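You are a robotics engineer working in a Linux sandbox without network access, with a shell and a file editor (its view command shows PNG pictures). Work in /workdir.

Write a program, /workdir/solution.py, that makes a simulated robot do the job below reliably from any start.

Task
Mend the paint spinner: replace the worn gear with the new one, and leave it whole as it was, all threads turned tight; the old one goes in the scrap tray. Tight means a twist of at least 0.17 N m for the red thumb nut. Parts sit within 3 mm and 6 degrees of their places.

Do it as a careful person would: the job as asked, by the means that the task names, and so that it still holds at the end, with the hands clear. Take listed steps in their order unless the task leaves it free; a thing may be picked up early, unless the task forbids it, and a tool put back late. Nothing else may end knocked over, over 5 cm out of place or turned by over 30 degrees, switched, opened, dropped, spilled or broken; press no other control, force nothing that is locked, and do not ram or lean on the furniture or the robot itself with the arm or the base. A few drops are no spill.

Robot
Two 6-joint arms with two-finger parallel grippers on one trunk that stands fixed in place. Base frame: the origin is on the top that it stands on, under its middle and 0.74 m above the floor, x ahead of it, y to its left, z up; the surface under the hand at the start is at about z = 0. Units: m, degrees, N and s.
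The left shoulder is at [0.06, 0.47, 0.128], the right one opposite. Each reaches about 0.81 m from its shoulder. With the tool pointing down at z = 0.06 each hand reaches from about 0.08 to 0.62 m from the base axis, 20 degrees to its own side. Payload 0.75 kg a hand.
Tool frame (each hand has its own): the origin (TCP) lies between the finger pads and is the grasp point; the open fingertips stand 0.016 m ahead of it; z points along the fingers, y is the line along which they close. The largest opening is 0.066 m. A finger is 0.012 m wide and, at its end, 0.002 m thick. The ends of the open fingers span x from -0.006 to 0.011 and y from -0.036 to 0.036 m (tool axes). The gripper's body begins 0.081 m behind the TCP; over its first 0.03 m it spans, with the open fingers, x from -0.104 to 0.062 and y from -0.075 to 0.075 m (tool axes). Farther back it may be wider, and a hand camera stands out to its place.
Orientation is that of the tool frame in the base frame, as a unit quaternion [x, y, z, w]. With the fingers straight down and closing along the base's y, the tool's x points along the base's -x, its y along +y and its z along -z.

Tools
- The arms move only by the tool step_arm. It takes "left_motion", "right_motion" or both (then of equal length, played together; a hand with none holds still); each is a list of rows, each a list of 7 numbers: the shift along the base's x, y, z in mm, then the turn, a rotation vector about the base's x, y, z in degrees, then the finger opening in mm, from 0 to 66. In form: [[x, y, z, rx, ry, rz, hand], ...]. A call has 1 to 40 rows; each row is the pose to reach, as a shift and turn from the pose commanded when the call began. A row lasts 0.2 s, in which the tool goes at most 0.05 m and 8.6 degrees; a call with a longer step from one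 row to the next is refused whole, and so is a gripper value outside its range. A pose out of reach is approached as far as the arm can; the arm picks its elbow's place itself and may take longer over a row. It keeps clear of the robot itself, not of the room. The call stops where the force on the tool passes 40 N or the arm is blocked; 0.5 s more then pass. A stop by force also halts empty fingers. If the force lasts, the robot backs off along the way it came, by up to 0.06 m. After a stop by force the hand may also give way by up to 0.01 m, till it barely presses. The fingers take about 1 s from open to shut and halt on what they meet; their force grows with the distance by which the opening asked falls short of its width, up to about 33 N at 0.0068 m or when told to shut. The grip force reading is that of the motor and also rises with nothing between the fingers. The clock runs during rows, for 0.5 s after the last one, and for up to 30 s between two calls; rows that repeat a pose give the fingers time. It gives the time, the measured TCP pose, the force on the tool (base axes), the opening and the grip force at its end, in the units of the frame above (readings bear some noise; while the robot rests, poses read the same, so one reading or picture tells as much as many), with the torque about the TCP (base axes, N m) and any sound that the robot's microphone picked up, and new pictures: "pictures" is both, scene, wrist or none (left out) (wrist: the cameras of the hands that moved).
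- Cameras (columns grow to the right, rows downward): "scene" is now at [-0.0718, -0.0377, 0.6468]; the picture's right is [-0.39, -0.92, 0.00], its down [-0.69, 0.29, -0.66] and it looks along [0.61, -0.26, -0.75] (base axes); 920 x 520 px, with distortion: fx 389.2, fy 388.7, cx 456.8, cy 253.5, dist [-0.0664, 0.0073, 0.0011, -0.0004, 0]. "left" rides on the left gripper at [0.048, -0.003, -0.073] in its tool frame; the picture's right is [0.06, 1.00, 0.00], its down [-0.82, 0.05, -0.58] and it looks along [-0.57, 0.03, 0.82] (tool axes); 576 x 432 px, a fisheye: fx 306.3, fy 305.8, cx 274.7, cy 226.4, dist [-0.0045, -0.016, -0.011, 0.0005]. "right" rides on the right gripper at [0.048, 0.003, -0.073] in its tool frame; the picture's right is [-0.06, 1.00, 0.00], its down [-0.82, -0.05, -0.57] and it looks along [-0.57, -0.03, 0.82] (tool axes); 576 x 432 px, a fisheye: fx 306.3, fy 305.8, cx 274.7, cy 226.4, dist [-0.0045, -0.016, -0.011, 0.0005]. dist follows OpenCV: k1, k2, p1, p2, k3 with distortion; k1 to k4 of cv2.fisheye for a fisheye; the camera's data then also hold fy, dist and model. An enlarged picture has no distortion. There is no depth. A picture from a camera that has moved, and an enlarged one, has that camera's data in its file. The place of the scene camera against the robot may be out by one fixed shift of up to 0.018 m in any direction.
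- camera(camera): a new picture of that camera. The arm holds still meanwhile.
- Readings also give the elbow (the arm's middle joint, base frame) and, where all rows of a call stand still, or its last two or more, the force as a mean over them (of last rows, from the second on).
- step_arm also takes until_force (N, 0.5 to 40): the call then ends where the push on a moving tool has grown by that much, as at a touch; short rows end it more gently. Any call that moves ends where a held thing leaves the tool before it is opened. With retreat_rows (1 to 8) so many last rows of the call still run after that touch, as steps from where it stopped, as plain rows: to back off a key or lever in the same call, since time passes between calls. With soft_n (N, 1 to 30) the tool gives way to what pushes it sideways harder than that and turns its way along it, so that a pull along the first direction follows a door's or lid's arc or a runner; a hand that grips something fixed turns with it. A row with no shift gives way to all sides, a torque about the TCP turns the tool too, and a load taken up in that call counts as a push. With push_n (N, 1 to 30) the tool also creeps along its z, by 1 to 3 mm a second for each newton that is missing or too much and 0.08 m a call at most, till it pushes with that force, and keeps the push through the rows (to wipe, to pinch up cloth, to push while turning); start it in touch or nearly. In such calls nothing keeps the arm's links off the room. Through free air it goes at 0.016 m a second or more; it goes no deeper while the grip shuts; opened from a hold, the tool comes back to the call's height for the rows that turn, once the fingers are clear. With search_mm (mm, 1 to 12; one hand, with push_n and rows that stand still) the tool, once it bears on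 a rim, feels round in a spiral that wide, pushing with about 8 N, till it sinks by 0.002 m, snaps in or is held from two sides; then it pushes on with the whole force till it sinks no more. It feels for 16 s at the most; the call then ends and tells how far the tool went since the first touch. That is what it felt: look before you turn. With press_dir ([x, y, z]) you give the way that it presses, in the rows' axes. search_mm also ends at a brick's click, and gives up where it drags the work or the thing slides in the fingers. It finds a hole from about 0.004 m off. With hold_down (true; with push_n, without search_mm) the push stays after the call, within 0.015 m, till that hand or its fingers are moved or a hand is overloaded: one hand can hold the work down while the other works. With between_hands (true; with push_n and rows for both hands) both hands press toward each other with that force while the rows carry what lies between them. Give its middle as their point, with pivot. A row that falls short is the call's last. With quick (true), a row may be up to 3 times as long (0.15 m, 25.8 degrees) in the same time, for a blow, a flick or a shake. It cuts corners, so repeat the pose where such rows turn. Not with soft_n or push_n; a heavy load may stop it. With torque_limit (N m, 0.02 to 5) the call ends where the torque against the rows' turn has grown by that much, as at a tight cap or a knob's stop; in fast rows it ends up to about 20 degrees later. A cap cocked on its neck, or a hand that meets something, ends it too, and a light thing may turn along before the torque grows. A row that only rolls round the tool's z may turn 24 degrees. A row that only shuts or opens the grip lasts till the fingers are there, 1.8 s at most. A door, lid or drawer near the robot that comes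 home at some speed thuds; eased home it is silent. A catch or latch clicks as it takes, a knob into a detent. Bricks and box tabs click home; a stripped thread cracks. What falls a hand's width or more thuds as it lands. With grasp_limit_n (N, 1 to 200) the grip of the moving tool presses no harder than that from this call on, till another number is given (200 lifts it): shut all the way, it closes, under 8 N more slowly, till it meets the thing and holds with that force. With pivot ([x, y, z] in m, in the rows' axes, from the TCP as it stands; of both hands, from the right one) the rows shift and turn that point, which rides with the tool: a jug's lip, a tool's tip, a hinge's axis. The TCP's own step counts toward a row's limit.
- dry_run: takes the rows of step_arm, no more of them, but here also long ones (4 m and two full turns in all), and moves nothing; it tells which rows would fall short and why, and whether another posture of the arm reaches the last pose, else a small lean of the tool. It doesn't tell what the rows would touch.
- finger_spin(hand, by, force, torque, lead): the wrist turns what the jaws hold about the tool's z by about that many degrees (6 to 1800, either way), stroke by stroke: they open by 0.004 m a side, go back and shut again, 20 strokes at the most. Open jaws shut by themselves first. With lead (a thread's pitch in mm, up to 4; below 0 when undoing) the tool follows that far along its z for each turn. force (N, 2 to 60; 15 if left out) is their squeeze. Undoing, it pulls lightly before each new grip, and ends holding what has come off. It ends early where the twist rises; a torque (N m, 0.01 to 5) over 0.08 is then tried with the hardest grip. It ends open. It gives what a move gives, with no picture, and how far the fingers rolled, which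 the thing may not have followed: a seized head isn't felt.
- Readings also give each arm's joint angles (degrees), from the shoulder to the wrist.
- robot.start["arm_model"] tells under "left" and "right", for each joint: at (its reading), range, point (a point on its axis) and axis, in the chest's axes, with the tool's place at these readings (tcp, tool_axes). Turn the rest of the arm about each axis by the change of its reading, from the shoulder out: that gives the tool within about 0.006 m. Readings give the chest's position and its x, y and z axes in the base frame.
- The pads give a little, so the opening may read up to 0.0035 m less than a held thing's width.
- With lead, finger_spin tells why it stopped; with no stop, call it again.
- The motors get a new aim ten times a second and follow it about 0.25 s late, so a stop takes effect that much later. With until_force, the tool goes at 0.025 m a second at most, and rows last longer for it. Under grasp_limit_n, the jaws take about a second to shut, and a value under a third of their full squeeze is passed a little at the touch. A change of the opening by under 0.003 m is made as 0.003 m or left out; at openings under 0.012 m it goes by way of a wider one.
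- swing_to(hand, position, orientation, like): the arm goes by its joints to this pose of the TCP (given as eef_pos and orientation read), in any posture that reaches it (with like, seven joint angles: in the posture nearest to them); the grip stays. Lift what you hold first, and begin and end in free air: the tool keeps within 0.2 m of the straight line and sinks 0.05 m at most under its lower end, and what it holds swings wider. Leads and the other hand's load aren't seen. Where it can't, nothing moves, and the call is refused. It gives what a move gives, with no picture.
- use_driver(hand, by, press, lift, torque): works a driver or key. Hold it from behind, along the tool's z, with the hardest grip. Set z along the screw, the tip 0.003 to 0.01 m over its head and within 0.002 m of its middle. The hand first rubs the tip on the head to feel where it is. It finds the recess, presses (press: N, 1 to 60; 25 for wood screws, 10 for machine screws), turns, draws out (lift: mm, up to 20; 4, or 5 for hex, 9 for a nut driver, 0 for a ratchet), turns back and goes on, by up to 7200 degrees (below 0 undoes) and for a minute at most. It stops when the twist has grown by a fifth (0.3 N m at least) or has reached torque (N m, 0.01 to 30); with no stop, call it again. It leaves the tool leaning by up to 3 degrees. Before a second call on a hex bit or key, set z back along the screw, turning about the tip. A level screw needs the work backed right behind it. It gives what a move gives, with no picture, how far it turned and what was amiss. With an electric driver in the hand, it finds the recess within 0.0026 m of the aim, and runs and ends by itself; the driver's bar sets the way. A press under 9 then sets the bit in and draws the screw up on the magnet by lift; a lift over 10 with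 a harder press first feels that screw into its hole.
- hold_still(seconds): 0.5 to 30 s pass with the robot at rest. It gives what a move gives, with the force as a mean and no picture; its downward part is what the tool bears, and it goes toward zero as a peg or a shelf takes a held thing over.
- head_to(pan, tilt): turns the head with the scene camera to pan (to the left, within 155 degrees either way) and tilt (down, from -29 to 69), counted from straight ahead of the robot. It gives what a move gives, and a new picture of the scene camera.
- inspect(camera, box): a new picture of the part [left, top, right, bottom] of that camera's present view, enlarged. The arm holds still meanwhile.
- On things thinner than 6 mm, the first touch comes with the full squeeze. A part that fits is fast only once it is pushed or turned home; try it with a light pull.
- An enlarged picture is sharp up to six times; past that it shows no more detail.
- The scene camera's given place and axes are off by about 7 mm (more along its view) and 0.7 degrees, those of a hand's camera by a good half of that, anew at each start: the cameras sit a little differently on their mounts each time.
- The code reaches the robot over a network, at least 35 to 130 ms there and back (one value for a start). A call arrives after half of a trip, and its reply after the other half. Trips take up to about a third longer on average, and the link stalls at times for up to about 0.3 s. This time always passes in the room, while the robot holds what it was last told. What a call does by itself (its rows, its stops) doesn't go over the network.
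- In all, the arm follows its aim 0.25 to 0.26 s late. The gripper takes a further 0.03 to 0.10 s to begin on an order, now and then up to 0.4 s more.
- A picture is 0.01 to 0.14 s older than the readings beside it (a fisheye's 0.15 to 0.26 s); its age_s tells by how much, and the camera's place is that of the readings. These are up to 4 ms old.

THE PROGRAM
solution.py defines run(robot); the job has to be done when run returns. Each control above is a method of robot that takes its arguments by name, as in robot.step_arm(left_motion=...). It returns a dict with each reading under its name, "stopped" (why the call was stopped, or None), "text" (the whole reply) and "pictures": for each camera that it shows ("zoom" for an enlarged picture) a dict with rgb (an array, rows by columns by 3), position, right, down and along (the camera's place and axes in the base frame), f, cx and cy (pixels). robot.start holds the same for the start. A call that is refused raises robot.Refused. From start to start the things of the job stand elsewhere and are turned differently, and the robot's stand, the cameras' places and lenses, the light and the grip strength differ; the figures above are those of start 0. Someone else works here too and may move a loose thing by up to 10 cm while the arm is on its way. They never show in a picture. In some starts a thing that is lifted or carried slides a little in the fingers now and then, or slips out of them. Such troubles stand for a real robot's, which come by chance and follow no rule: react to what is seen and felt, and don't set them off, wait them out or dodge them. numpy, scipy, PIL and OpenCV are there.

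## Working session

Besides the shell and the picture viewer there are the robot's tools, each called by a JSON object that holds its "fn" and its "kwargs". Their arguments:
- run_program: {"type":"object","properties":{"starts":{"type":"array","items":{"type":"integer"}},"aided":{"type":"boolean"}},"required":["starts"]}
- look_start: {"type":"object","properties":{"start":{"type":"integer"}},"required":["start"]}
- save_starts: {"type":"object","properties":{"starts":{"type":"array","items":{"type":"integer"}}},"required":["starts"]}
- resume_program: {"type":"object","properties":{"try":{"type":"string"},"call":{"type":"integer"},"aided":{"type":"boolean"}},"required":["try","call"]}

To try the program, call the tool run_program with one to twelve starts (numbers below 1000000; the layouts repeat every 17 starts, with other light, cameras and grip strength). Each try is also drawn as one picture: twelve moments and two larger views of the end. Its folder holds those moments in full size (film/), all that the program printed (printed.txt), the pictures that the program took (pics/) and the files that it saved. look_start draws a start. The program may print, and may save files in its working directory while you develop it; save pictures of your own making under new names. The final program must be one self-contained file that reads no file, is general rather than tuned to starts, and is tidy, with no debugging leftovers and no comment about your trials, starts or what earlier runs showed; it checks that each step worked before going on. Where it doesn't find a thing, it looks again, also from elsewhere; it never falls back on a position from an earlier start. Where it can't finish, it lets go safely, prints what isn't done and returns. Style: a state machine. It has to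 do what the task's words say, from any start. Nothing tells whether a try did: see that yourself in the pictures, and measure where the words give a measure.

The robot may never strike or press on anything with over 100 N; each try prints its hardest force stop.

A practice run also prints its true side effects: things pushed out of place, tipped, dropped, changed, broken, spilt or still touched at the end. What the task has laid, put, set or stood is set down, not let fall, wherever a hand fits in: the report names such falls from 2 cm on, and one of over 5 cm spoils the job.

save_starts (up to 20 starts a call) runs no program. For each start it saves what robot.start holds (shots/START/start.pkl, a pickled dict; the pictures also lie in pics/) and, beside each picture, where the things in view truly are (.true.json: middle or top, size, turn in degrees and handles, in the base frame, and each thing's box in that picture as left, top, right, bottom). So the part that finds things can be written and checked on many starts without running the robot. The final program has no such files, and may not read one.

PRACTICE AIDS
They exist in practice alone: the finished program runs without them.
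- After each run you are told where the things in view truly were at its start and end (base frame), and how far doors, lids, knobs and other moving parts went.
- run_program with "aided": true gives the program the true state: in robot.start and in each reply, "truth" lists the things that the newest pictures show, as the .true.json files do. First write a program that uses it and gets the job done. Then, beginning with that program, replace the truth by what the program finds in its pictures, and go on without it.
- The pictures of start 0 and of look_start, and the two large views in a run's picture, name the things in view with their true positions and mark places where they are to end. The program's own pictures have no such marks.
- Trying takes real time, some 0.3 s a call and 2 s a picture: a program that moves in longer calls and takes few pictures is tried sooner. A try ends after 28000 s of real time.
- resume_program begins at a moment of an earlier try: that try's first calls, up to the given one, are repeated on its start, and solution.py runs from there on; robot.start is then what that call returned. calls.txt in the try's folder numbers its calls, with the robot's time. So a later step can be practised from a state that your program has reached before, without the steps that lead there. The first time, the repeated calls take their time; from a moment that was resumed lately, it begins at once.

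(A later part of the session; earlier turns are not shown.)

{"fn": "run_program", "kwargs": {"starts": [4,13,51,69,63,41,67,32,65,48,58,43]}}

```text
start 4: the program ran to its end; ended at 867 s after 528 calls; force stops 0; side effects: none; picture: runs/024_start4/film.png
truly, at the start (base frame, m): paint spinner base middle [0.334, -0.03, 0.049], turned -90.0 degrees; new gear middle [0.38, -0.195, 0.019], turned 74.0 degrees; grey platter middle [0.334, -0.03, 0.068], turned -90.0 degrees; red thumb nut middle [0.334, -0.03, 0.085], turned -90.0 degrees; spinner scrap top [0.345, -0.384, 0.012], turned -91.0 degrees; brown work board middle [0.331, -0.109, 0.004], turned -91.0 degrees; scrap tray middle [0.345, -0.384, 0.021], turned -91.0 degrees; leaflet middle [0.608, 0.017, 0.133], turned -91.0 degrees
truly, at the end (base frame, m): paint spinner base middle [0.334, -0.033, 0.049], turned -88.0 degrees; new gear middle [0.335, -0.067, 0.036], turned 123.0 degrees; orange gear bridge middle [0.334, -0.033, 0.053], turned -88.0 degrees; grey platter middle [0.334, -0.034, 0.068], turned -58.0 degrees; red thumb nut middle [0.334, -0.033, 0.085], turned 42.0 degrees; worn gear middle [0.346, -0.385, 0.023], turned -167.0 degrees; spinner scrap top [0.345, -0.384, 0.012], turned -91.0 degrees; scrap tray middle [0.345, -0.384, 0.021], turned -91.0 degrees; brown work board middle [0.331, -0.109, 0.004], turned -91.0 degrees
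] q7 109.2 tw 0.21
[505 830s]     roll [321.  -54.1  97.7] e [-0.49  0.3  -0.   -0.19 -0.01  1.44] w 22.4 F [1.6, 3.5, -0.4] q7 120.8 tw 0.29
[506 831s]     roll [321.  -54.2  97.7] e [-0.49  0.2   0.   -0.14  0.05  0.97] w 22.4 F [3.6, 4.8, 0.2] q7 124.2 tw 0.39
[507 832s]     roll [321.  -54.2  97.7] e [-0.49  0.2   0.01 -0.16  0.01  1.18] w 22.4 F [3.4, 4.8, 0.1] q7 127.0 tw 0.38
[508 832s]     roll [321.  -54.2  97.7] e [-0.5   0.2   0.02 -0.1   0.07  1.31] w 22.4 F [4.0, 4.9, -1.5] q7 129.8 tw 0.44
[510 834s]     grip [320.3 -55.4  97.6] e [-0.7  -1.2  -0.16 -0.43  0.18 -0.16] w 44.2 F [-2.9, -4.9, -3.1] q7 130.0 tw -0.01
[511 836s]     move [320.9 -53.9 136. ] e [-0.08  0.39  1.61  0.09 -0.08 -0.2 ] w 44.2 F [3.7, 6.8, 0.5]
[512 836s]   see platter m 0.71 [320.8 -55.   58.4] tilt [0.2 0.1] yaw -88.9 d [-0.2 -0.3  0. ] 0.8s
[513 836s]   see red nut m 0.91 [320.9 -54.3  78.8] tilt [ 0.2 -0.1] yaw -96.0 d [-0.5 -0.3 -0.9] 0.2s
The nut has taken a twist of 0.27 N m.
[513 836s] STATE PUT_BACK  real 2938
[514 842s]     move [323.8 -53.2 135.9] e [ 1.4  -0.44  1.45 -0.2   0.07 -0.25] w 44.2 F [0.6, 0.7, -0.2]
[515 842s]   see platter m 0.60 [321.  -54.7  58.2] tilt [-0.1  0.1] yaw -88.9 d [ 0.1  0.3 -0.2] 2.1s
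[516 846s]     move [323.2 -54.1 134.7] e [ 1.04 -1.64  0.27 -0.44  0.06 -0.33] w 53.2 F [-0.1, -2.1, -1.8]
[517 849s]     settle [323.  -52.8 103.7] e [ 0.11 -1.29  1.54 -0.14  0.01  0.23] w 53.2 F [-2.0, -3.3, -0.7]
[518 849s]   see platter m 0.69 [321.1 -55.2  58.2] tilt [ 0.1 -0. ] yaw -88.9 d [ 0.1 -0.4  0.1] 1.1s
[519 851s]     press [323.  -53.1  85.1] e [ 0.7  -0.63 -0.7  -0.23  0.04 -0.02] w 53.2 F [-3.2, -4.8, 1.5]
[521 853s]     grip [322.1 -53.3  85.3] e [-0.9  -0.2   0.21 -0.11  0.2   0.  ] w 31.5 F [-2.8, -4.1, 0.4] q7 -0.4 tw -0.08
[522 855s]     press [332.7 -32.   84.6] e [ 1.93 -9.31 -0.46 -1.66  0.66 -0.81] w 31.5 F [-11.7, -22.5, 0.7]
[524 856s]     grip [332.6 -32.3  85.6] e [-0.1  -0.3   1.03 -0.31  0.1  -0.11] w 53.4 F [-2.9, -4.5, -1.3] q7 1.0 tw -0.00
[525 858s]     move [333.3 -31.1 135.5] e [ 0.61  0.9   1.08 -0.   -0.01 -0.15] w 53.4 F [1.7, 4.2, 0.6]
[526 860s]     move [333.  -29.7 135.2] e [-0.58  0.69  0.8  -0.19  0.18  0.11] w 53.4 F [-1.1, -2.1, -2.3]
[527 860s]   see platter m 0.59 [331.3 -35.   58. ] tilt [-0.1  0.2] yaw -88.4 d [-0.1 -0.5  0.4] 2.3s
[527 860s] STATE LEAVE  real 3027
[528 867s]     move [ 287.7 -460.6  231. ] e [-2.24 -0.58  0.96 -0.31  0.1  -0.21] w 53.4 F [-1.9, -1.1, -1.4]
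The spinner is mended.

start 13: the program ran to its end; ended at 787 s after 519 calls; force stops 0; side effects: none; picture: runs/024_start13/film.png
truly, at the start (base frame, m): paint spinner base middle [0.378, -0.043, 0.049], turned -103.0 degrees; new gear middle [0.38, -0.246, 0.019], turned -66.0 degrees; grey platter middle [0.378, -0.043, 0.068], turned -103.0 degrees; red thumb nut middle [0.378, -0.043, 0.085], turned -103.0 degrees; spinner scrap top [0.356, -0.37, 0.012], turned -91.0 degrees; brown work board middle [0.342, -0.095, 0.004], turned -91.0 degrees; scrap tray middle [0.356, -0.37, 0.021], turned -91.0 degrees; leaflet middle [0.617, -0.047, 0.133], turned -90.0 degrees
truly, at the end (base frame, m): paint spinner base middle [0.375, -0.044, 0.049], turned -110.0 degrees; new gear middle [0.363, -0.076, 0.036], turned -36.0 degrees; orange gear bridge middle [0.375, -0.044, 0.053], turned -110.0 degrees; grey platter middle [0.375, -0.044, 0.068], turned -80.0 degrees; red thumb nut middle [0.375, -0.044, 0.085], turned -76.0 degrees; worn gear middle [0.36, -0.371, 0.023], turned -165.0 degrees; spinner scrap top [0.356, -0.37, 0.012], turned -91.0 degrees; scrap tray middle [0.356, -0.37, 0.021], turned -91.0 degrees; brown work board middle [0.342, -0.095, 0.004], turned -91.0 degrees
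, -0.2] q7 -128.0 tw 0.35
[496 750s]     roll [361.5 -75.2  96.2] e [ 1.4  -0.99  2.52  0.1  -0.03  0.66] w 22.2 F [-0.4, -2.0, -0.4] q7 -124.9 tw 0.37
[497 751s]     roll [361.5 -75.2  96.2] e [ 1.4  -0.99  2.52  0.03  0.08  1.01] w 22.3 F [0.6, -1.1, -0.1] q7 -122.2 tw 0.41
[498 752s]     roll [361.5 -75.2  96.2] e [ 1.4  -0.99  2.54  0.08 -0.04  0.92] w 22.3 F [-0.4, -2.7, 0.7] q7 -119.1 tw 0.42
[500 754s]     grip [361.4 -75.2  96.4] e [-0.1  -0.01  0.19  0.    0.12  0.23] w 44.2 F [6.2, 6.5, -1.0] q7 -119.4 tw 0.06
[501 756s]     move [361.5 -75.4 139.3] e [-0.01 -0.26  4.9   0.2  -0.15  0.22] w 44.2 F [-1.0, -0.6, -1.3]
[502 756s]   see platter m 0.86 [360.8 -75.   58. ] tilt [-0.1  0. ] yaw -108.3 d [ 0.3 -1.  -0.1] 0.1s
[503 756s]   see red nut m 0.89 [361.2 -75.3  78.8] tilt [-0.2  0.1] yaw -110.6 d [ 0.2 -2.1 -1.8] 0.5s
The nut has taken a twist of 0.28 N m.
[503 756s] STATE PUT_BACK  real 2853
[504 762s]     move [361.4 -73.7 139.8] e [-0.7  -0.72  5.36  0.32 -0.06  0.47] w 44.2 F [-1.9, -2.5, -2.0]
[505 762s]   see platter m 0.59 [361.2 -75.3  57.8] tilt [-0.2  0.1] yaw -108.2 d [ 0.4 -0.3 -0.2] 2.0s
[506 765s]     move [362.4 -74.9 140. ] e [ 0.05 -1.71  5.62  0.08 -0.26  0.23] w 53.2 F [-5.3, -8.2, -3.4]
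[507 769s]     settle [362.8 -71.9 106.1] e [-0.53  0.4   4.29  0.2  -0.08  0.39] w 53.2 F [-0.1, -0.4, -1.1]
[508 769s]   see platter m 0.70 [360.9 -75.3  57.9] tilt [-0.2  0.3] yaw -108.1 d [-0.3  0.1  0.1] 0.5s
[509 771s]     press [362.7 -72.5  88. ] e [ 0.06  0.71  2.65  0.17 -0.2   0.01] w 53.2 F [-3.1, -2.7, 1.5]
[510 772s]     press [362.7 -72.2  84.7] e [ 0.25  1.27  3.    0.34 -0.15  0.02] w 53.2 F [-0.4, 0.3, 2.0]
[512 774s]     grip [362.1 -73.   85.5] e [-0.59 -0.81  0.8  -0.21  0.15 -0.01] w 30.9 F [0.3, 0.1, -1.1] q7 0.3 tw 0.05
[513 775s]     press [382.4 -46.8  85.4] e [-7.26 -2.97  0.68 -1.27  1.14  0.25] w 30.7 F [-15.6, -20.3, 0.2]
[515 777s]     grip [381.9 -46.5  85.5] e [-0.5   0.3   0.08  0.05  0.15 -0.  ] w 52.6 F [2.6, 5.2, -1.4] q7 -0.1 tw -0.07
[516 779s]     move [382.6 -46.8 137.4] e [ 0.22 -0.    2.97  0.32 -0.16  0.02] w 52.6 F [6.4, 9.4, 2.7]
[517 780s]     move [383.2 -46.4 135.9] e [ 0.01 -0.65  1.51  0.16  0.03  0.08] w 52.6 F [1.9, 2.1, 0.3]
[518 780s]   see platter m 0.64 [380.1 -49.6  58. ] tilt [-0.4  0.2] yaw -110.7 d [-0.6 -0.   0.2] 2.2s
[518 780s] STATE LEAVE  real 2950
[519 787s]     move [ 290.4 -459.2  231.9] e [ 0.08  0.74  1.88 -0.01 -0.1   0.31] w 52.6 F [1.8, 1.7, 1.2]
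The spinner is mended.

start 51: the program ran to its end; ended at 804 s after 504 calls; force stops 0; side effects: none; picture: runs/024_start51/film.png
truly, at the start (base frame, m): paint spinner base middle [0.298, -0.077, 0.049], turned -97.0 degrees; new gear middle [0.44, -0.135, 0.019], turned -151.0 degrees; orange gear bridge middle [0.298, -0.077, 0.053], turned -97.0 degrees; grey platter middle [0.298, -0.077, 0.068], turned -97.0 degrees; red thumb nut middle [0.298, -0.077, 0.085], turned -97.0 degrees; spinner scrap top [0.303, -0.295, 0.012], turned -70.0 degrees; scrap tray middle [0.303, -0.295, 0.021], turned -70.0 degrees; brown work board middle [0.35, -0.132, 0.004], turned -90.0 degrees; leaflet middle [0.627, -0.014, 0.133], turned -92.0 degrees
truly, at the end (base frame, m): paint spinner base middle [0.299, -0.079, 0.049], turned -99.0 degrees; new gear middle [0.294, -0.113, 0.036], turned -119.0 degrees; orange gear bridge middle [0.299, -0.079, 0.053], turned -99.0 degrees; grey platter middle [0.299, -0.079, 0.068], turned 21.0 degrees; red thumb nut middle [0.299, -0.079, 0.085], turned -57.0 degrees; worn gear middle [0.303, -0.293, 0.023], turned -148.0 degrees; spinner scrap top [0.303, -0.295, 0.012], turned -70.0 degrees; scrap tray middle [0.303, -0.295, 0.021], turned -70.0 degrees; brown work board middle [0.35, -0.132, 0.004], turned -90.0 degrees
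.11
[484 776s]     roll [301.4 -80.1  97.7] e [-0.59 -0.8   0.27 -0.27  0.08  0.71] w 22.4 F [-2.4, -3.1, -0.3] q7 154.0 tw 0.15
[485 777s]     roll [301.3 -80.1  97.7] e [-0.69 -0.8   0.3  -0.25  0.06  0.86] w 22.4 F [-2.2, -4.7, 0.1] q7 165.9 tw 0.22
[486 778s]     grip [301.3 -80.1  97.8] e [-0.69 -0.8   0.4  -0.25  0.06  0.12] w 34.3 F [1.4, 2.4, -1.1] q7 166.6 tw 0.05
[487 781s]     roll [302.1 -79.9  99.5] e [ 0.11 -0.6   2.1  -0.25  0.04 -0.75] w 34.3 F [0.4, 2.1, -1.0] q7 -159.2 tw -0.07
[488 782s]     grip [301.7 -79.4  99.5] e [-0.29 -0.1   2.1  -0.14  0.07 -0.17] w 23.4 F [-0.1, -0.1, 0.0] q7 -159.8 tw -0.04
[489 783s]     roll [301.8 -79.1  99.6] e [-0.19  0.2   2.22 -0.08 -0.03  0.22] w 23.1 F [1.1, 2.1, -1.0] q7 -157.1 tw 0.03
[490 784s]     roll [302.6 -78.9  99.6] e [ 0.61  0.4   2.26  0.06 -0.23  0.79] w 22.4 F [2.7, 2.5, -0.3] q7 -145.7 tw 0.29
[491 784s]     roll [302.5 -79.   99.6] e [ 0.51  0.3   2.26  0.07 -0.11  0.75] w 22.4 F [2.7, 3.4, 0.5] q7 -142.7 tw 0.32
[492 785s]     roll [302.6 -79.   99.6] e [ 0.61  0.3   2.27 -0.02 -0.12  0.74] w 22.4 F [2.3, 1.4, -1.0] q7 -139.7 tw 0.29
[493 786s]     roll [302.7 -79.   99.6] e [ 0.71  0.3   2.28  0.01 -0.23  0.63] w 22.4 F [3.8, 5.8, -0.1] q7 -136.5 tw 0.32
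[494 787s]     roll [302.6 -79.   99.6] e [ 0.61  0.3   2.29  0.03 -0.23  1.1 ] w 22.4 F [2.9, 2.9, 0.1] q7 -134.0 tw 0.41
[495 788s]     roll [302.7 -79.1  99.6] e [ 0.71  0.2   2.3   0.05 -0.22  0.88] w 22.4 F [3.6, 4.4, -1.2] q7 -130.8 tw 0.43
[496 788s]     roll [302.9 -79.1  99.6] e [ 0.91  0.2   2.31  0.07 -0.22  1.36] w 22.4 F [3.2, 4.1, -0.2] q7 -128.3 tw 0.47
[498 790s]     grip [302.3 -80.4  99.8] e [-0.6  -1.3   0.19 -0.35  0.22 -0.23] w 44.4 F [-1.3, -1.4, -1.7] q7 -128.1 tw -0.06
[499 792s]     move [303.2 -79.5 137.5] e [ 0.23 -0.41  4.12  0.12 -0.23 -0.04] w 44.4 F [0.9, 0.9, 0.2]
[500 792s]   see platter m 0.89 [301.5 -78.7  57.2] tilt [-0.1  0. ] yaw -99.3 d [0.6 0.4 0.3] 0.1s
[501 792s]   see red nut m 0.87 [301.6 -79.8  78. ] tilt [0.  0.2] yaw -93.6 d [ 0.  -0.4 -0.9] 0.3s
The nut has taken a twist of 0.34 N m.
[501 792s] STATE PUT_BACK  real 2796
[502 798s]     move [303.8 -77.  134.5] e [ 1.1  -0.49  1.12 -0.1  -0.05 -0.45] w 44.4 F [2.6, 2.5, 0.2]
[503 798s]   see platter m 0.60 [301.  -79.2  56.7] tilt [ 0. -0.] yaw -99.5 d [-0.5 -0.5 -0.5] 2.0s
[503 798s] STATE LEAVE  real 2811
[504 804s]     move [ 289.3 -460.4  231.7] e [-0.78 -0.42  1.68  0.1   0.12 -0.24] w 44.4 F [-0.8, -0.7, -1.5]
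The spinner is mended.

start 69: the program ran to its end; ended at 854 s after 540 calls; force stops 0; side effects: none; picture: runs/024_start69/film.png
truly, at the start (base frame, m): paint spinner base middle [0.408, -0.03, 0.049], turned -80.0 degrees; new gear middle [0.396, -0.226, 0.019], turned -151.0 degrees; grey platter middle [0.408, -0.03, 0.068], turned -80.0 degrees; red thumb nut middle [0.408, -0.03, 0.085], turned -80.0 degrees; spinner scrap top [0.371, -0.323, 0.012], turned -90.0 degrees; scrap tray middle [0.371, -0.323, 0.021], turned -90.0 degrees; brown work board middle [0.353, -0.048, 0.004], turned -90.0 degrees; leaflet middle [0.629, -0.127, 0.133], turned -91.0 degrees
truly, at the end (base frame, m): paint spinner base middle [0.406, -0.033, 0.049], turned -84.0 degrees; new gear middle [0.41, -0.067, 0.036], turned -95.0 degrees; orange gear bridge middle [0.406, -0.033, 0.053], turned -83.0 degrees; grey platter middle [0.406, -0.034, 0.068], turned -24.0 degrees; red thumb nut middle [0.406, -0.033, 0.085], turned -25.0 degrees; worn gear middle [0.37, -0.322, 0.023], turned -166.0 degrees; spinner scrap top [0.372, -0.323, 0.012], turned -90.0 degrees; scrap tray middle [0.372, -0.323, 0.021], turned -90.0 degrees
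2.2 F [1.8, 0.3, 0.7] q7 136.2 tw 0.33
[516 816s]     roll [365.3 -83.6  97.6] e [-0.39  0.38  0.85 -0.12 -0.12  0.93] w 22.2 F [3.7, 3.4, -0.3] q7 139.2 tw 0.36
[517 817s]     roll [365.2 -83.7  97.6] e [-0.49  0.28  0.85 -0.14 -0.16  1.01] w 22.2 F [-2.8, -4.3, 0.0] q7 142.2 tw 0.39
[518 818s]     roll [365.2 -83.8  97.6] e [-0.48  0.18  0.87 -0.24 -0.13  1.09] w 22.2 F [-4.2, -5.8, 0.9] q7 145.1 tw 0.38
[520 820s]     grip [364.3 -84.9  97.9] e [-0.9  -1.1   0.33 -0.23  0.26 -0.08] w 44.4 F [-3.2, -4.5, -2.7] q7 145.2 tw -0.10
[521 821s]     move [366.  -83.2 134.8] e [ 0.83  0.58  1.09 -0.09 -0.08 -0.05] w 44.4 F [5.9, 7.5, 0.9]
[522 821s]   see platter m 0.74 [365.  -84.7  57.3] tilt [ 0.  -0.2] yaw -84.0 d [-0.8 -0.4  0.1] 0.2s
[523 821s]   see red nut m 0.94 [365.4 -84.   78. ] tilt [-0.  -0.2] yaw -82.3 d [-0.8 -0.1 -1.6] 0.3s
The nut has taken a twist of 0.26 N m.
[523 821s] STATE PUT_BACK  real 3070
[525 828s]     move [365.4 -82.5 132.9] e [-1.19  0.55 -0.78 -0.06  0.36  0.14] w 44.4 F [3.9, 6.6, 0.1]
[526 828s]   see platter m 0.61 [364.8 -84.6  57.2] tilt [0.3 0.2] yaw -83.9 d [-0.2  0.2 -0.1] 2.2s
[527 832s]     move [361.4 -87.8 134.7] e [-1.37 -0.38  1.29 -0.01  0.27  0.04] w 53.4 F [0.2, 0.6, -0.8]
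[528 836s]     settle [366.4 -81.6 104.2] e [-0.15  0.96  2.76  0.36  0.04  0.19] w 53.4 F [2.0, 3.6, 0.6]
[529 836s]   see platter m 0.73 [365.1 -84.9  57.6] tilt [-0.1  0.1] yaw -83.8 d [ 0.3 -0.3  0.3] 0.2s
[530 837s]     press [364.8 -84.3  83.1] e [-0.95 -0.89 -2.18 -0.58  0.55  0.19] w 53.4 F [-5.8, -8.2, -0.7]
[532 840s]     grip [365.4 -85.   83.9] e [ 0.5  -0.71  0.82 -0.26  0.01 -0.01] w 30.6 F [-2.7, -5.1, 0.4] q7 -0.7 tw 0.04
[533 841s]     press [383.8 -60.2  83.6] e [-3.68 -8.59  0.53 -1.87  1.27 -0.2 ] w 30.6 F [-15.7, -21.2, 3.7]
[534 842s]     press [402.3 -34.4  83.7] e [-2.76 -8.26  0.62 -1.83  1.16 -0.25] w 30.6 F [-16.1, -23.5, 3.2]
[536 844s]     grip [402.  -34.7  83.8] e [-0.3  -0.3   0.11 -0.05  0.1   0.  ] w 52.5 F [-1.0, -1.3, 0.1] q7 -0.1 tw 0.02
[537 846s]     move [402.  -34.1 132.7] e [-0.36  0.34 -0.98 -0.08 -0.06 -0.03] w 52.5 F [3.4, 3.9, 0.7]
[538 848s]     move [399.6 -37.5 132.7] e [-0.17 -0.55 -0.76 -0.24  0.22  0.01] w 52.5 F [2.1, 1.9, -0.4]
[539 848s]   see platter m 0.63 [402.2 -34.7  57.4] tilt [ 0.2 -0.2] yaw -84.2 d [ 0.6  0.3 -0. ] 2.1s
[539 848s] STATE LEAVE  real 3196
[540 854s]     move [ 290.8 -460.1  231. ] e [ 0.83 -0.19  0.95 -0.02  0.39 -0.14] w 52.5 F [1.0, -1.0, 0.4]
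The spinner is mended.

start 63: the program ran to its end; ended at 844 s after 528 calls; force stops 0; side effects: none; picture: runs/024_start63/film.png
truly, at the start (base frame, m): paint spinner base middle [0.301, -0.031, 0.049], turned -61.0 degrees; new gear middle [0.338, -0.251, 0.019], turned -6.0 degrees; grey platter middle [0.301, -0.031, 0.068], turned -61.0 degrees; red thumb nut middle [0.301, -0.031, 0.085], turned -61.0 degrees; spinner scrap top [0.348, -0.362, 0.012], turned -89.0 degrees; brown work board middle [0.325, -0.088, 0.004], turned -89.0 degrees; scrap tray middle [0.348, -0.362, 0.021], turned -89.0 degrees; leaflet middle [0.606, -0.089, 0.133], turned -89.0 degrees
truly, at the end (base frame, m): paint spinner base middle [0.3, -0.031, 0.049], turned -61.0 degrees; new gear middle [0.317, -0.06, 0.036], turned 74.0 degrees; orange gear bridge middle [0.3, -0.03, 0.053], turned -61.0 degrees; grey platter middle [0.301, -0.031, 0.068], turned -1.0 degrees; red thumb nut middle [0.3, -0.031, 0.085], turned -4.0 degrees; worn gear middle [0.348, -0.362, 0.023], turned -163.0 degrees; spinner scrap top [0.348, -0.362, 0.012], turned -89.0 degrees; scrap tray middle [0.348, -0.362, 0.021], turned -89.0 degrees; brown work board middle [0.325, -0.088, 0.004], turned -89.0 degrees
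1.7] q7 -1.6 tw 0.09
[508 817s]     roll [298.9 -38.1  99.6] e [-1.79 -1.11  1.11 -0.31  0.4   0.67] w 23.2 F [3.4, 6.1, 3.4] q7 10.3 tw 0.10
[509 818s]     roll [298.8 -38.1  99.7] e [-1.9  -1.11  1.24 -0.29  0.45  0.8 ] w 23.2 F [-1.7, -4.7, -0.5] q7 22.2 tw 0.07
[510 819s]     roll [298.7 -37.9  99.6] e [-2.   -0.91  1.16 -0.24  0.5   0.95] w 23.2 F [1.9, 3.4, 1.6] q7 34.0 tw 0.14
[511 820s]     roll [298.6 -37.6  99.6] e [-2.09 -0.61  1.2  -0.24  0.42  0.91] w 23.2 F [0.6, 1.7, 0.2] q7 46.1 tw 0.13
[512 821s]     roll [298.7 -37.4  99.6] e [-1.98 -0.4   1.24 -0.22  0.24  0.81] w 23.2 F [-1.6, -2.3, -0.2] q7 58.3 tw 0.09
[513 821s]     roll [298.7 -37.   99.5] e [-1.99 -0.09  1.15 -0.1   0.19  1.24] w 23.2 F [0.1, 2.5, -0.3] q7 69.9 tw 0.12
[514 822s]     roll [298.8 -36.8  99.5] e [-1.9   0.1   1.17 -0.04  0.24  1.1 ] w 23.2 F [-0.1, 0.8, -0.4] q7 82.0 tw 0.08
[515 823s]     roll [299.1 -36.6  99.3] e [-1.59  0.3   1.01 -0.08  0.21  0.89] w 23.2 F [-0.1, 0.9, 0.0] q7 94.2 tw 0.15
[516 824s]     roll [299.3 -36.4  99.3] e [-1.4   0.51  1.03  0.    0.17  1.25] w 23.1 F [0.7, 0.6, 0.1] q7 105.8 tw 0.17
[517 825s]     roll [298.9 -35.5  99.5] e [-1.79  1.42  1.23  0.22  0.05  1.15] w 22.4 F [0.8, 2.6, -0.3] q7 118.0 tw 0.20
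[518 826s]     roll [299.4 -35.9  99.5] e [-1.28  1.02  1.31  0.02 -0.09  1.42] w 22.3 F [-0.3, -2.0, -1.3] q7 129.8 tw 0.34
[519 826s]     roll [299.4 -36.   99.5] e [-1.28  0.92  1.32  0.02 -0.    1.36] w 22.3 F [1.4, 2.4, -0.5] q7 132.8 tw 0.39
[520 827s]     roll [299.5 -35.9  99.6] e [-1.18  1.02  1.44 -0.05 -0.01  1.49] w 22.3 F [2.0, 1.5, -0.5] q7 135.7 tw 0.40
[522 829s]     grip [298.8 -37.4  99.7] e [-0.78 -1.51  0.07 -0.44  0.18  0.05] w 44.3 F [-1.5, -1.9, -2.9] q7 135.7 tw -0.09
[523 831s]     move [298.4 -37.1 135.8] e [-1.15 -1.17  1.54  0.11  0.16  0.3 ] w 44.3 F [4.0, 5.8, 1.3]
[524 831s]   see platter m 0.82 [300.3 -37.3  58.3] tilt [0.2 0.1] yaw -61.2 d [-0.1 -0.3  0.5] 0.2s
[525 831s]   see red nut m 0.88 [299.8 -37.3  78.9] tilt [ 0.2 -0.1] yaw -61.8 d [-0.3 -0.4 -1.4] 0.3s
The nut has taken a twist of 0.28 N m.
[525 831s] STATE PUT_BACK  real 3008
[526 837s]     move [301.3 -33.8 134.2] e [-0.4   1.11 -0.08 -0.12  0.33  0.12] w 44.3 F [2.5, 3.5, -0.6]
[527 837s]   see platter m 0.67 [300.3 -37.3  57.6] tilt [ 0.  -0.1] yaw -61.3 d [ 0.1  0.  -0.7] 2.0s
[527 837s] STATE LEAVE  real 3024
[528 844s]     move [ 288.7 -457.4  231. ] e [-1.19  2.83  1.01 -0.16  0.22  0.37] w 44.3 F [2.6, 0.2, 0.4]
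The spinner is mended.

start 41: the program ran to its end; ended at 915 s after 592 calls; force stops 0; side effects: none; picture: runs/024_start41/film.png
truly, at the start (base frame, m): paint spinner base middle [0.361, 0.034, 0.049], turned -102.0 degrees; new gear middle [0.402, -0.108, 0.019], turned -93.0 degrees; grey platter middle [0.361, 0.034, 0.068], turned -102.0 degrees; red thumb nut middle [0.361, 0.034, 0.085], turned -102.0 degrees; spinner scrap top [0.273, -0.183, 0.012], turned 12.0 degrees; scrap tray middle [0.273, -0.183, 0.021], turned 12.0 degrees; brown work board middle [0.337, -0.05, 0.004], turned -91.0 degrees; leaflet middle [0.631, -0.05, 0.133], turned -90.0 degrees
truly, at the end (base frame, m): paint spinner base middle [0.352, 0.036, 0.049], turned -105.0 degrees; new gear middle [0.344, 0.003, 0.036], turned -73.0 degrees; orange gear bridge middle [0.353, 0.036, 0.053], turned -105.0 degrees; grey platter middle [0.353, 0.037, 0.068], turned -45.0 degrees; red thumb nut middle [0.352, 0.036, 0.085], turned -124.0 degrees; worn gear middle [0.275, -0.183, 0.023], turned -134.0 degrees; spinner scrap top [0.273, -0.183, 0.012], turned 12.0 degrees; scrap tray middle [0.273, -0.183, 0.021], turned 12.0 degrees; brown work board middle [0.338, -0.05, 0.004], turned -91.0 degrees
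7  1.27] w 22.4 F [0.1, -0.5, 0.0] q7 -146.2 tw 0.42
[569 880s]     grip [259.5  -7.   98.1] e [ 0.18 -0.8   1.24 -0.33 -0.09 -0.08] w 44.2 F [-2.3, -6.8, -3.7] q7 -146.0 tw -0.12
[570 882s]     move [258.7  -6.2 134.1] e [-0.61 -0.02  1.91  0.26 -0.   -0.1 ] w 44.2 F [4.5, 8.9, 2.2]
[571 882s]   see platter m 0.98 [258.2  -5.8  55.7] tilt [0.2 0.1] yaw -104.8 d [-1.1 -0.7  0.3] 0.1s
[572 882s]   see red nut m 0.90 [258.5  -6.1  76.4] tilt [-0.   0.1] yaw -100.3 d [-0.2 -0.5 -1.3] 0.3s
The nut has taken a twist of 0.29 N m.
[572 882s] STATE PUT_BACK  real 3231
[574 889s]     move [258.1  -2.4 133. ] e [-1.35  1.01  0.85 -0.23  0.15  0.26] w 44.2 F [-0.3, -0.2, -0.1]
[575 889s]   see platter m 0.77 [258.8  -5.8  55.3] tilt [ 0.2 -0. ] yaw -104.8 d [ 0.7  0.  -0.3] 0.1s
[576 891s]     move [251.5 -17.2 133.6] e [-0.78  0.46  3.12  0.21 -0.16  0.05] w 53.2 F [2.5, 7.3, 1.1]
[577 894s]     settle [259.9  -3.7 102. ] e [ 0.87  1.5   2.39  0.21 -0.18  0.09] w 53.2 F [1.9, 4.8, -0.1]
[578 894s]   see platter m 0.91 [259.2  -6.5  55.9] tilt [-0.1  0. ] yaw -104.9 d [ 0.4 -0.7  0.6] 0.1s
[579 896s]     press [259.1  -5.6  85.4] e [ 0.52  0.67  1.81  0.04 -0.1   0.09] w 53.2 F [0.9, -1.3, 2.1]
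[580 897s]     press [259.   -6.   82.5] e [ 0.44  0.5   1.73  0.12 -0.1   0.08] w 53.2 F [-0.8, -0.6, 1.6]
[582 899s]     grip [259.3  -6.4  81.8] e [ 0.31 -0.37 -0.78 -0.11  0.21 -0.14] w 30.5 F [3.5, 5.7, 0.0] q7 8.2 tw 0.04
[583 901s]     press [282.6  12.2  81.8] e [-26.75   6.42  -0.78  -0.83   1.44   2.24] w 30.8 F [-16.4, -17.6, 1.9]
[584 902s]     press [308.9  28.4  81.6] e [-25.66   7.38  -0.98  -0.72   1.42   2.29] w 30.8 F [-15.5, -17.0, 0.1]
[585 904s]     press [335.6  42.3  81.9] e [-27.27   9.67  -0.66  -0.5    1.45   2.4 ] w 30.8 F [-16.9, -16.1, -0.5]
[586 905s]     press [346.7  46.1  81.8] e [-32.05  13.06  -0.69  -0.58   1.58   2.78] w 30.8 F [-19.8, -18.5, 1.1]
[588 907s]     grip [346.5  45.5  81.5] e [-0.23 -0.67 -0.33 -0.37  0.15  0.18] w 52.6 F [3.7, 5.6, -0.9] q7 -3.2 tw 0.00
[589 908s]     move [345.8  45.5 136.4] e [-0.92 -0.62  4.27  0.24 -0.07  0.11] w 52.6 F [4.0, 8.4, 2.8]
[590 910s]     move [339.   32.3 132.9] e [-1.49 -0.98  2.53  0.08 -0.12  0.12] w 52.6 F [5.5, 10.0, 2.0]
[591 910s]   see platter m 0.79 [346.1  45.4  55.7] tilt [ 0.1 -0.2] yaw -103.3 d [-0.1 -0.4 -0.2] 0.2s
[591 910s] STATE LEAVE  real 3383
[592 915s]     move [ 289.3 -459.6  231.3] e [-0.65  0.52  1.28 -0.02  0.13  0.13] w 52.6 F [-4.1, 0.5, -3.3]
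The spinner is mended.

start 67: the program ran to its end; ended at 925 s after 597 calls; force stops 0; side effects: none; picture: runs/024_start67/film.png
truly, at the start (base frame, m): paint spinner base middle [0.381, 0.01, 0.049], turned -69.0 degrees; new gear middle [0.332, -0.159, 0.019], turned -79.0 degrees; grey platter middle [0.381, 0.01, 0.068], turned -69.0 degrees; red thumb nut middle [0.381, 0.01, 0.085], turned -69.0 degrees; spinner scrap top [0.353, -0.276, 0.012], turned 118.0 degrees; scrap tray middle [0.353, -0.276, 0.021], turned 118.0 degrees; brown work board middle [0.345, -0.035, 0.004], turned -91.0 degrees; leaflet middle [0.63, -0.052, 0.133], turned -89.0 degrees
truly, at the end (base frame, m): paint spinner base middle [0.373, 0.012, 0.049], turned -80.0 degrees; new gear middle [0.379, -0.021, 0.036], turned 12.0 degrees; orange gear bridge middle [0.373, 0.013, 0.053], turned -80.0 degrees; grey platter middle [0.374, 0.012, 0.068], turned -49.0 degrees; red thumb nut middle [0.373, 0.012, 0.085], turned 30.0 degrees; worn gear middle [0.353, -0.274, 0.023], turned -149.0 degrees; spinner scrap top [0.353, -0.276, 0.012], turned 118.0 degrees; scrap tray middle [0.353, -0.276, 0.021], turned 118.0 degrees; brown work board middle [0.345, -0.034, 0.004], turned -91.0 degrees
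 -0.07  0.98] w 22.4 F [0.0, -0.2, -0.2] q7 145.0 tw 0.37
[573 887s]     roll [290.4 -23.3  97.9] e [ 0.8  -0.48  1.56 -0.1  -0.03  0.98] w 22.4 F [0.8, 0.8, -0.8] q7 148.0 tw 0.42
[575 890s]     grip [290.7 -23.3  97.9] e [ 0.3  -0.   -0.01  0.   -0.16 -0.08] w 44.4 F [1.2, 2.2, 0.9] q7 148.1 tw 0.01
[576 891s]     move [290.1 -23.6 137.7] e [-0.33 -0.37  4.44  0.25 -0.06  0.11] w 44.4 F [-5.0, -9.2, -3.8]
[577 891s]   see platter m 0.96 [291.2 -23.9  57. ] tilt [-0.1  0.1] yaw -81.4 d [ 0.5 -3.2  0.2] 0.2s
[578 891s]   see red nut m 0.92 [290.9 -22.8  77.5] tilt [-0.2 -0.3] yaw -79.0 d [ 0.8 -1.4 -1.7] 0.2s
The nut has taken a twist of 0.26 N m.
[578 891s] STATE PUT_BACK  real 3393
[580 898s]     move [293.3 -21.2 135.3] e [ 1.09  0.32  1.97  0.13  0.15 -0.38] w 44.4 F [2.4, 6.9, 0.4]
[581 898s]   see platter m 0.83 [290.8 -23.4  56.6] tilt [0.  0.1] yaw -81.3 d [-0.4  0.5 -0.4] 0.2s
[582 900s]     move [285.4 -32.1 137.9] e [ 0.32 -0.12  5.69  0.4  -0.15  0.21] w 53.2 F [-0.8, -1.4, 0.2]
[583 904s]     settle [290.9 -21.5 104.6] e [-0.5   0.81  3.79  0.18 -0.02  0.14] w 53.2 F [0.2, 1.9, -1.5]
[584 904s]   see platter m 0.89 [290.8 -23.5  57. ] tilt [0.  0.1] yaw -81.3 d [-0.  -0.1  0.5] 0.2s
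[585 905s]     press [290.7 -22.   88.3] e [-0.17  1.3   3.53  0.39 -0.15  0.09] w 53.2 F [-1.2, 0.5, 3.7]
[586 906s]     press [290.4 -21.8  84.2] e [-0.28  1.87  3.98  0.59 -0.14  0.09] w 53.2 F [0.5, 1.0, 2.0]
[588 909s]     grip [291.3 -22.7  83.8] e [ 0.9  -0.89 -0.41 -0.26 -0.02  0.14] w 30.8 F [1.9, 4.6, -0.1] q7 7.0 tw -0.06
[589 911s]     press [316.4  -6.4  83.2] e [-26.     8.14  -0.99  -0.45   1.53   2.18] w 31.1 F [-17.2, -16.2, 1.9]
[590 912s]     press [342.6   6.7  83.3] e [-26.72   8.93  -0.97  -0.53   1.71   2.42] w 31.1 F [-17.5, -15.9, 0.1]
[591 914s]     press [372.7  16.8  83.4] e [-24.98  11.44  -0.83  -0.19   1.59   2.5 ] w 30.8 F [-19.3, -16.6, -0.8]
[593 917s]     grip [372.4  16.4  83.2] e [-0.31 -0.4  -0.21 -0.26 -0.01 -0.01] w 52.8 F [-0.7, -3.0, -1.9] q7 -2.8 tw -0.03
[594 918s]     move [372.   17.  137.3] e [-0.64  0.2   3.95  0.23 -0.07  0.03] w 52.8 F [1.2, 3.6, 0.8]
[595 920s]     move [367.2   6.6 135. ] e [-0.56 -0.31  2.67  0.13 -0.11 -0.  ] w 52.8 F [1.1, 3.3, -0.6]
[596 920s]   see platter m 0.89 [371.1  15.3  56.6] tilt [0. 0.] yaw -79.3 d [-0.3 -0.6 -0. ] 0.1s
[596 920s] STATE LEAVE  real 3496
[597 925s]     move [ 289.8 -461.4  232.3] e [-0.1  -1.38  2.26 -0.14 -0.13 -0.05] w 52.8 F [-1.0, 0.0, 0.0]
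The spinner is mended.

start 32: the program ran to its end; ended at 915 s after 582 calls; force stops 0; side effects: none; picture: runs/024_start32/film.png
truly, at the start (base frame, m): paint spinner base middle [0.305, -0.002, 0.049], turned -125.0 degrees; new gear middle [0.417, -0.163, 0.019], turned -171.0 degrees; grey platter middle [0.305, -0.002, 0.068], turned -125.0 degrees; red thumb nut middle [0.305, -0.002, 0.085], turned -125.0 degrees; spinner scrap top [0.347, -0.344, 0.012], turned -91.0 degrees; scrap tray middle [0.347, -0.344, 0.021], turned -91.0 degrees; brown work board middle [0.331, -0.069, 0.004], turned -91.0 degrees; leaflet middle [0.62, -0.027, 0.133], turned -93.0 degrees
truly, at the end (base frame, m): paint spinner base middle [0.303, -0.007, 0.049], turned -130.0 degrees; new gear middle [0.281, -0.033, 0.036], turned -158.0 degrees; orange gear bridge middle [0.303, -0.006, 0.053], turned -130.0 degrees; grey platter middle [0.303, -0.007, 0.068], turned -130.0 degrees; red thumb nut middle [0.303, -0.007, 0.085], turned -83.0 degrees; worn gear middle [0.346, -0.345, 0.023], turned -158.0 degrees; spinner scrap top [0.347, -0.344, 0.012], turned -91.0 degrees; scrap tray middle [0.347, -0.344, 0.021], turned -91.0 degrees
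2, -0.1] q7 108.5 tw 0.33
[559 881s]     roll [283.3 -30.4  93.4] e [ 0.91 -0.96  1.08 -0.27  0.08  0.76] w 22.4 F [3.6, 2.9, 1.4] q7 112.1 tw 0.35
[560 882s]     roll [283.2 -30.4  93.4] e [ 0.81 -0.96  1.09 -0.32  0.11  0.94] w 22.4 F [4.4, 5.7, 0.0] q7 115.0 tw 0.40
[561 883s]     roll [283.1 -30.3  93.4] e [ 0.71 -0.85  1.12 -0.31  0.24  1.23] w 22.4 F [1.5, 0.3, -0.6] q7 117.6 tw 0.44
[562 883s]     roll [283.  -30.3  93.3] e [ 0.61 -0.87  1.09 -0.39  0.01  1.25] w 22.4 F [4.5, 5.7, 0.9] q7 120.7 tw 0.42
[564 885s]     grip [282.6 -31.7  93.7] e [-0.41 -1.39  0.32 -0.2   0.11  0.  ] w 44.5 F [0.4, -1.4, -2.2] q7 120.7 tw -0.06
[565 887s]     move [282.2 -31.7 133.4] e [-0.75 -1.4   1.64 -0.33  0.12  0.08] w 44.5 F [-1.6, -3.8, -2.3]
[566 887s]   see platter m 0.86 [282.1 -31.   55.4] tilt [0.1 0.2] yaw -125.6 d [-0.7 -2.8  0.1] 0.1s
[567 887s]   see red nut m 0.92 [282.5 -29.7  75.8] tilt [0.1 0.1] yaw -125.4 d [-1.2 -2.  -1.9] 0.5s
The nut has taken a twist of 0.30 N m.
[567 887s] STATE PUT_BACK  real 3173
[568 893s]     move [281.6 -29.1 133.6] e [-1.64 -0.59  1.85 -0.14  0.15  0.27] w 44.5 F [-0.6, 0.9, 0.0]
[569 893s]   see platter m 0.77 [282.3 -30.4  55.2] tilt [-0.2  0.2] yaw -125.6 d [ 0.3  0.6 -0.2] 0.2s
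[570 895s]     move [282.9 -29.4 135. ] e [-0.26 -1.55  3.3  -0.18  0.11  0.14] w 53.4 F [1.5, 2.1, 1.0]
[571 898s]     settle [282.5 -28.2 101.8] e [-1.51 -1.39  2.63 -0.27  0.28  0.11] w 53.4 F [-4.2, -8.0, -1.4]
[572 898s]   see platter m 0.84 [282.2 -30.8  55.3] tilt [-0.1  0.2] yaw -125.7 d [-0.1 -0.4  0.2] 0.1s
[573 900s]     press [283.3 -28.3  81.5] e [-0.15 -0.41 -1.33 -0.3   0.26  0.13] w 53.4 F [-2.9, -6.3, 0.9]
[575 902s]     grip [283.  -29.   81.6] e [-0.31 -0.69  0.02 -0.21  0.14  0.01] w 30.9 F [0.0, 0.5, 0.6] q7 -0.7 tw 0.05
[576 904s]     press [292.8   1.7  80.9] e [ 1.51 -9.27 -0.62 -1.54  0.6  -0.18] w 30.8 F [-9.1, -22.9, 1.6]
[578 906s]     grip [292.    1.9  80.9] e [-0.8   0.2   0.02  0.2   0.12 -0.07] w 52.6 F [1.5, 3.8, 0.3] q7 0.1 tw -0.04
[579 908s]     move [292.8   1.2 132.1] e [-0.05 -0.52  0.39  0.04  0.12  0.17] w 52.6 F [0.1, 1.8, 0.6]
[580 909s]     move [294.3   3.1 133.2] e [ 0.82 -0.49  1.53  0.12 -0.09 -0.19] w 52.6 F [-0.7, -1.2, -1.1]
[581 909s]   see platter m 0.79 [291.2  -0.9  55.1] tilt [-0.1  0.3] yaw -128.9 d [-0.7 -0.2  0.3] 0.1s
[581 909s] STATE LEAVE  real 3270
[582 915s]     move [ 291.  -460.2  233.6] e [ 0.58 -0.16  3.57  0.23  0.11 -0.06] w 52.6 F [-0.3, 0.0, -0.6]
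The spinner is mended.

start 65: the program ran to its end; ended at 809 s after 595 calls; force stops 1, the hardest at 40 N; side effects: none; picture: runs/024_start65/film.png
truly, at the start (base frame, m): paint spinner base middle [0.363, -0.027, 0.049], turned -69.0 degrees; new gear middle [0.356, -0.191, 0.019], turned 104.0 degrees; grey platter middle [0.363, -0.027, 0.068], turned -69.0 degrees; red thumb nut middle [0.363, -0.027, 0.085], turned -69.0 degrees; spinner scrap top [0.313, -0.328, 0.012], turned 4.0 degrees; scrap tray middle [0.313, -0.328, 0.021], turned 4.0 degrees; brown work board middle [0.322, -0.083, 0.004], turned -87.0 degrees; leaflet middle [0.617, -0.044, 0.133], turned -93.0 degrees
truly, at the end (base frame, m): paint spinner base middle [0.313, -0.053, 0.049], turned -82.0 degrees; new gear middle [0.317, -0.087, 0.036], turned 164.0 degrees; orange gear bridge middle [0.313, -0.054, 0.053], turned -82.0 degrees; grey platter middle [0.313, -0.053, 0.068], turned -22.0 degrees; red thumb nut middle [0.079, 0.043, 0.007], turned -25.0 degrees; worn gear middle [0.314, -0.327, 0.023], turned -154.0 degrees; spinner scrap top [0.313, -0.327, 0.012], turned 4.0 degrees; scrap tray middle [0.313, -0.327, 0.021], turned 4.0 degrees; brown work board middle [0.322, -0.083, 0.004], turned -87.0 degrees
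7.7 30.4] e [21.92 -6.07 -6.11 -1.65 -1.38  0.75] w 47.4 F [0.8, 2.3, 14.9]
[573 784s]     settle [96.4 37.7 30.4] e [22.02 -6.07 -6.11 -1.65 -1.38  0.75] w 47.4 F [-0.2, -1.1, 15.0]
[574 784s]     settle [96.4 37.7 30.4] e [22.02 -6.07 -6.11 -1.65 -1.38  0.75] w 47.4 F [-0.3, -0.7, 14.6]
[575 785s]     settle [96.4 37.7 30.4] e [22.02 -6.07 -6.11 -1.65 -1.38  0.75] w 47.4 F [1.1, -0.6, 14.6]
[576 786s]     settle [96.4 37.7 30.4] e [22.02 -6.07 -6.11 -1.65 -1.38  0.75] w 47.4 F [0.7, 0.2, 14.7]
[577 787s]     settle [96.4 37.7 30.4] e [22.02 -6.07 -6.11 -1.65 -1.38  0.75] w 47.4 F [-0.1, -1.0, 14.6]
[578 788s]     settle [96.4 37.7 30.4] e [22.03 -6.07 -6.11 -1.49 -1.39  0.83] w 47.4 F [0.3, -0.1, 15.0]
[579 788s]     settle [96.4 37.7 30.4] e [22.03 -6.07 -6.11 -1.49 -1.39  0.83] w 47.4 F [0.5, -1.0, 14.2]
[580 789s]     settle [96.4 37.7 30.4] e [22.03 -6.07 -6.11 -1.49 -1.39  0.75] w 47.4 F [-0.3, -1.6, 14.2]
[581 790s]     settle [96.4 37.7 30.4] e [22.03 -6.07 -6.11 -1.49 -1.39  0.75] w 47.4 F [-0.2, -2.0, 14.7]
[582 791s]     settle [96.4 37.7 30.4] e [22.03 -6.07 -6.11 -1.49 -1.39  0.75] w 47.4 F [0.1, -0.5, 13.3]
[583 792s]     settle [96.4 37.7 30.4] e [22.03 -6.07 -6.11 -1.49 -1.39  0.75] w 47.4 F [0.8, -0.9, 13.6]
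[584 792s]     settle [96.4 37.7 30.4] e [22.03 -6.07 -6.11 -1.49 -1.39  0.75] w 47.4 F [0.1, -1.1, 13.3]
[585 793s]     settle [96.4 37.7 30.4] e [22.03 -6.07 -6.11 -1.49 -1.39  0.75] w 47.4 F [0.6, -1.3, 13.9]
[586 794s]     settle [96.4 37.7 30.4] e [22.03 -6.07 -6.11 -1.49 -1.39  0.75] w 47.4 F [0.0, -0.9, 13.8]
[587 795s]     settle [96.4 37.7 30.4] e [22.03 -6.07 -6.11 -1.49 -1.39  0.75] w 47.4 F [0.7, -1.6, 13.2]
[588 796s]     settle [96.4 37.8 30.4] e [22.03 -5.97 -6.11 -1.49 -1.39  0.75] w 47.4 F [0.6, -1.4, 14.1]
[589 797s]     settle [96.3 37.7 30.4] e [21.92 -6.07 -6.11 -1.65 -1.38  0.59] w 47.4 F [0.1, -9.3, 10.3]
[590 798s]     settle [96.3 38.  30.4] e [21.93 -5.77 -6.11 -1.49 -1.39  0.58] w 47.4 F [0.9, 0.9, 10.7]
PICK: the hand does not come to rest on its mark
[590 798s] STATE GIVE_UP red nut real 2426
[592 800s]     grip [109.   37.9  31.3] e [12.73 -0.16  0.85 -0.01 -0.99  0.81] w 65.9 F [-3.1, -5.5, 10.7] q7 -3.7 tw -0.09
[593 802s]     move [115.5  24.3 119.1] e [ 19.2  -13.79 -15.07  -2.27  -1.4    0.93] w 65.6 F [-0.7, -9.6, -2.6]
[595 809s]     move [ 340.6 -466.9  201.3] e [ 50.7   -6.99 -28.71  -1.1    2.84   1.42] w 65.6 F [-0.6, 1.0, -2.5]
Not done: fit the red nut, tighten the nut, put the spinner back.

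start 48: the program ran to its end; ended at 788 s after 523 calls; force stops 0; side effects: none; picture: runs/024_start48/film.png
truly, at the start (base frame, m): paint spinner base middle [0.363, -0.027, 0.049], turned -69.0 degrees; new gear middle [0.356, -0.191, 0.019], turned 104.0 degrees; grey platter middle [0.363, -0.027, 0.068], turned -69.0 degrees; red thumb nut middle [0.363, -0.027, 0.085], turned -69.0 degrees; spinner scrap top [0.313, -0.328, 0.012], turned 4.0 degrees; brown work board middle [0.322, -0.083, 0.004], turned -87.0 degrees; scrap tray middle [0.313, -0.328, 0.021], turned 4.0 degrees; leaflet middle [0.617, -0.044, 0.133], turned -93.0 degrees
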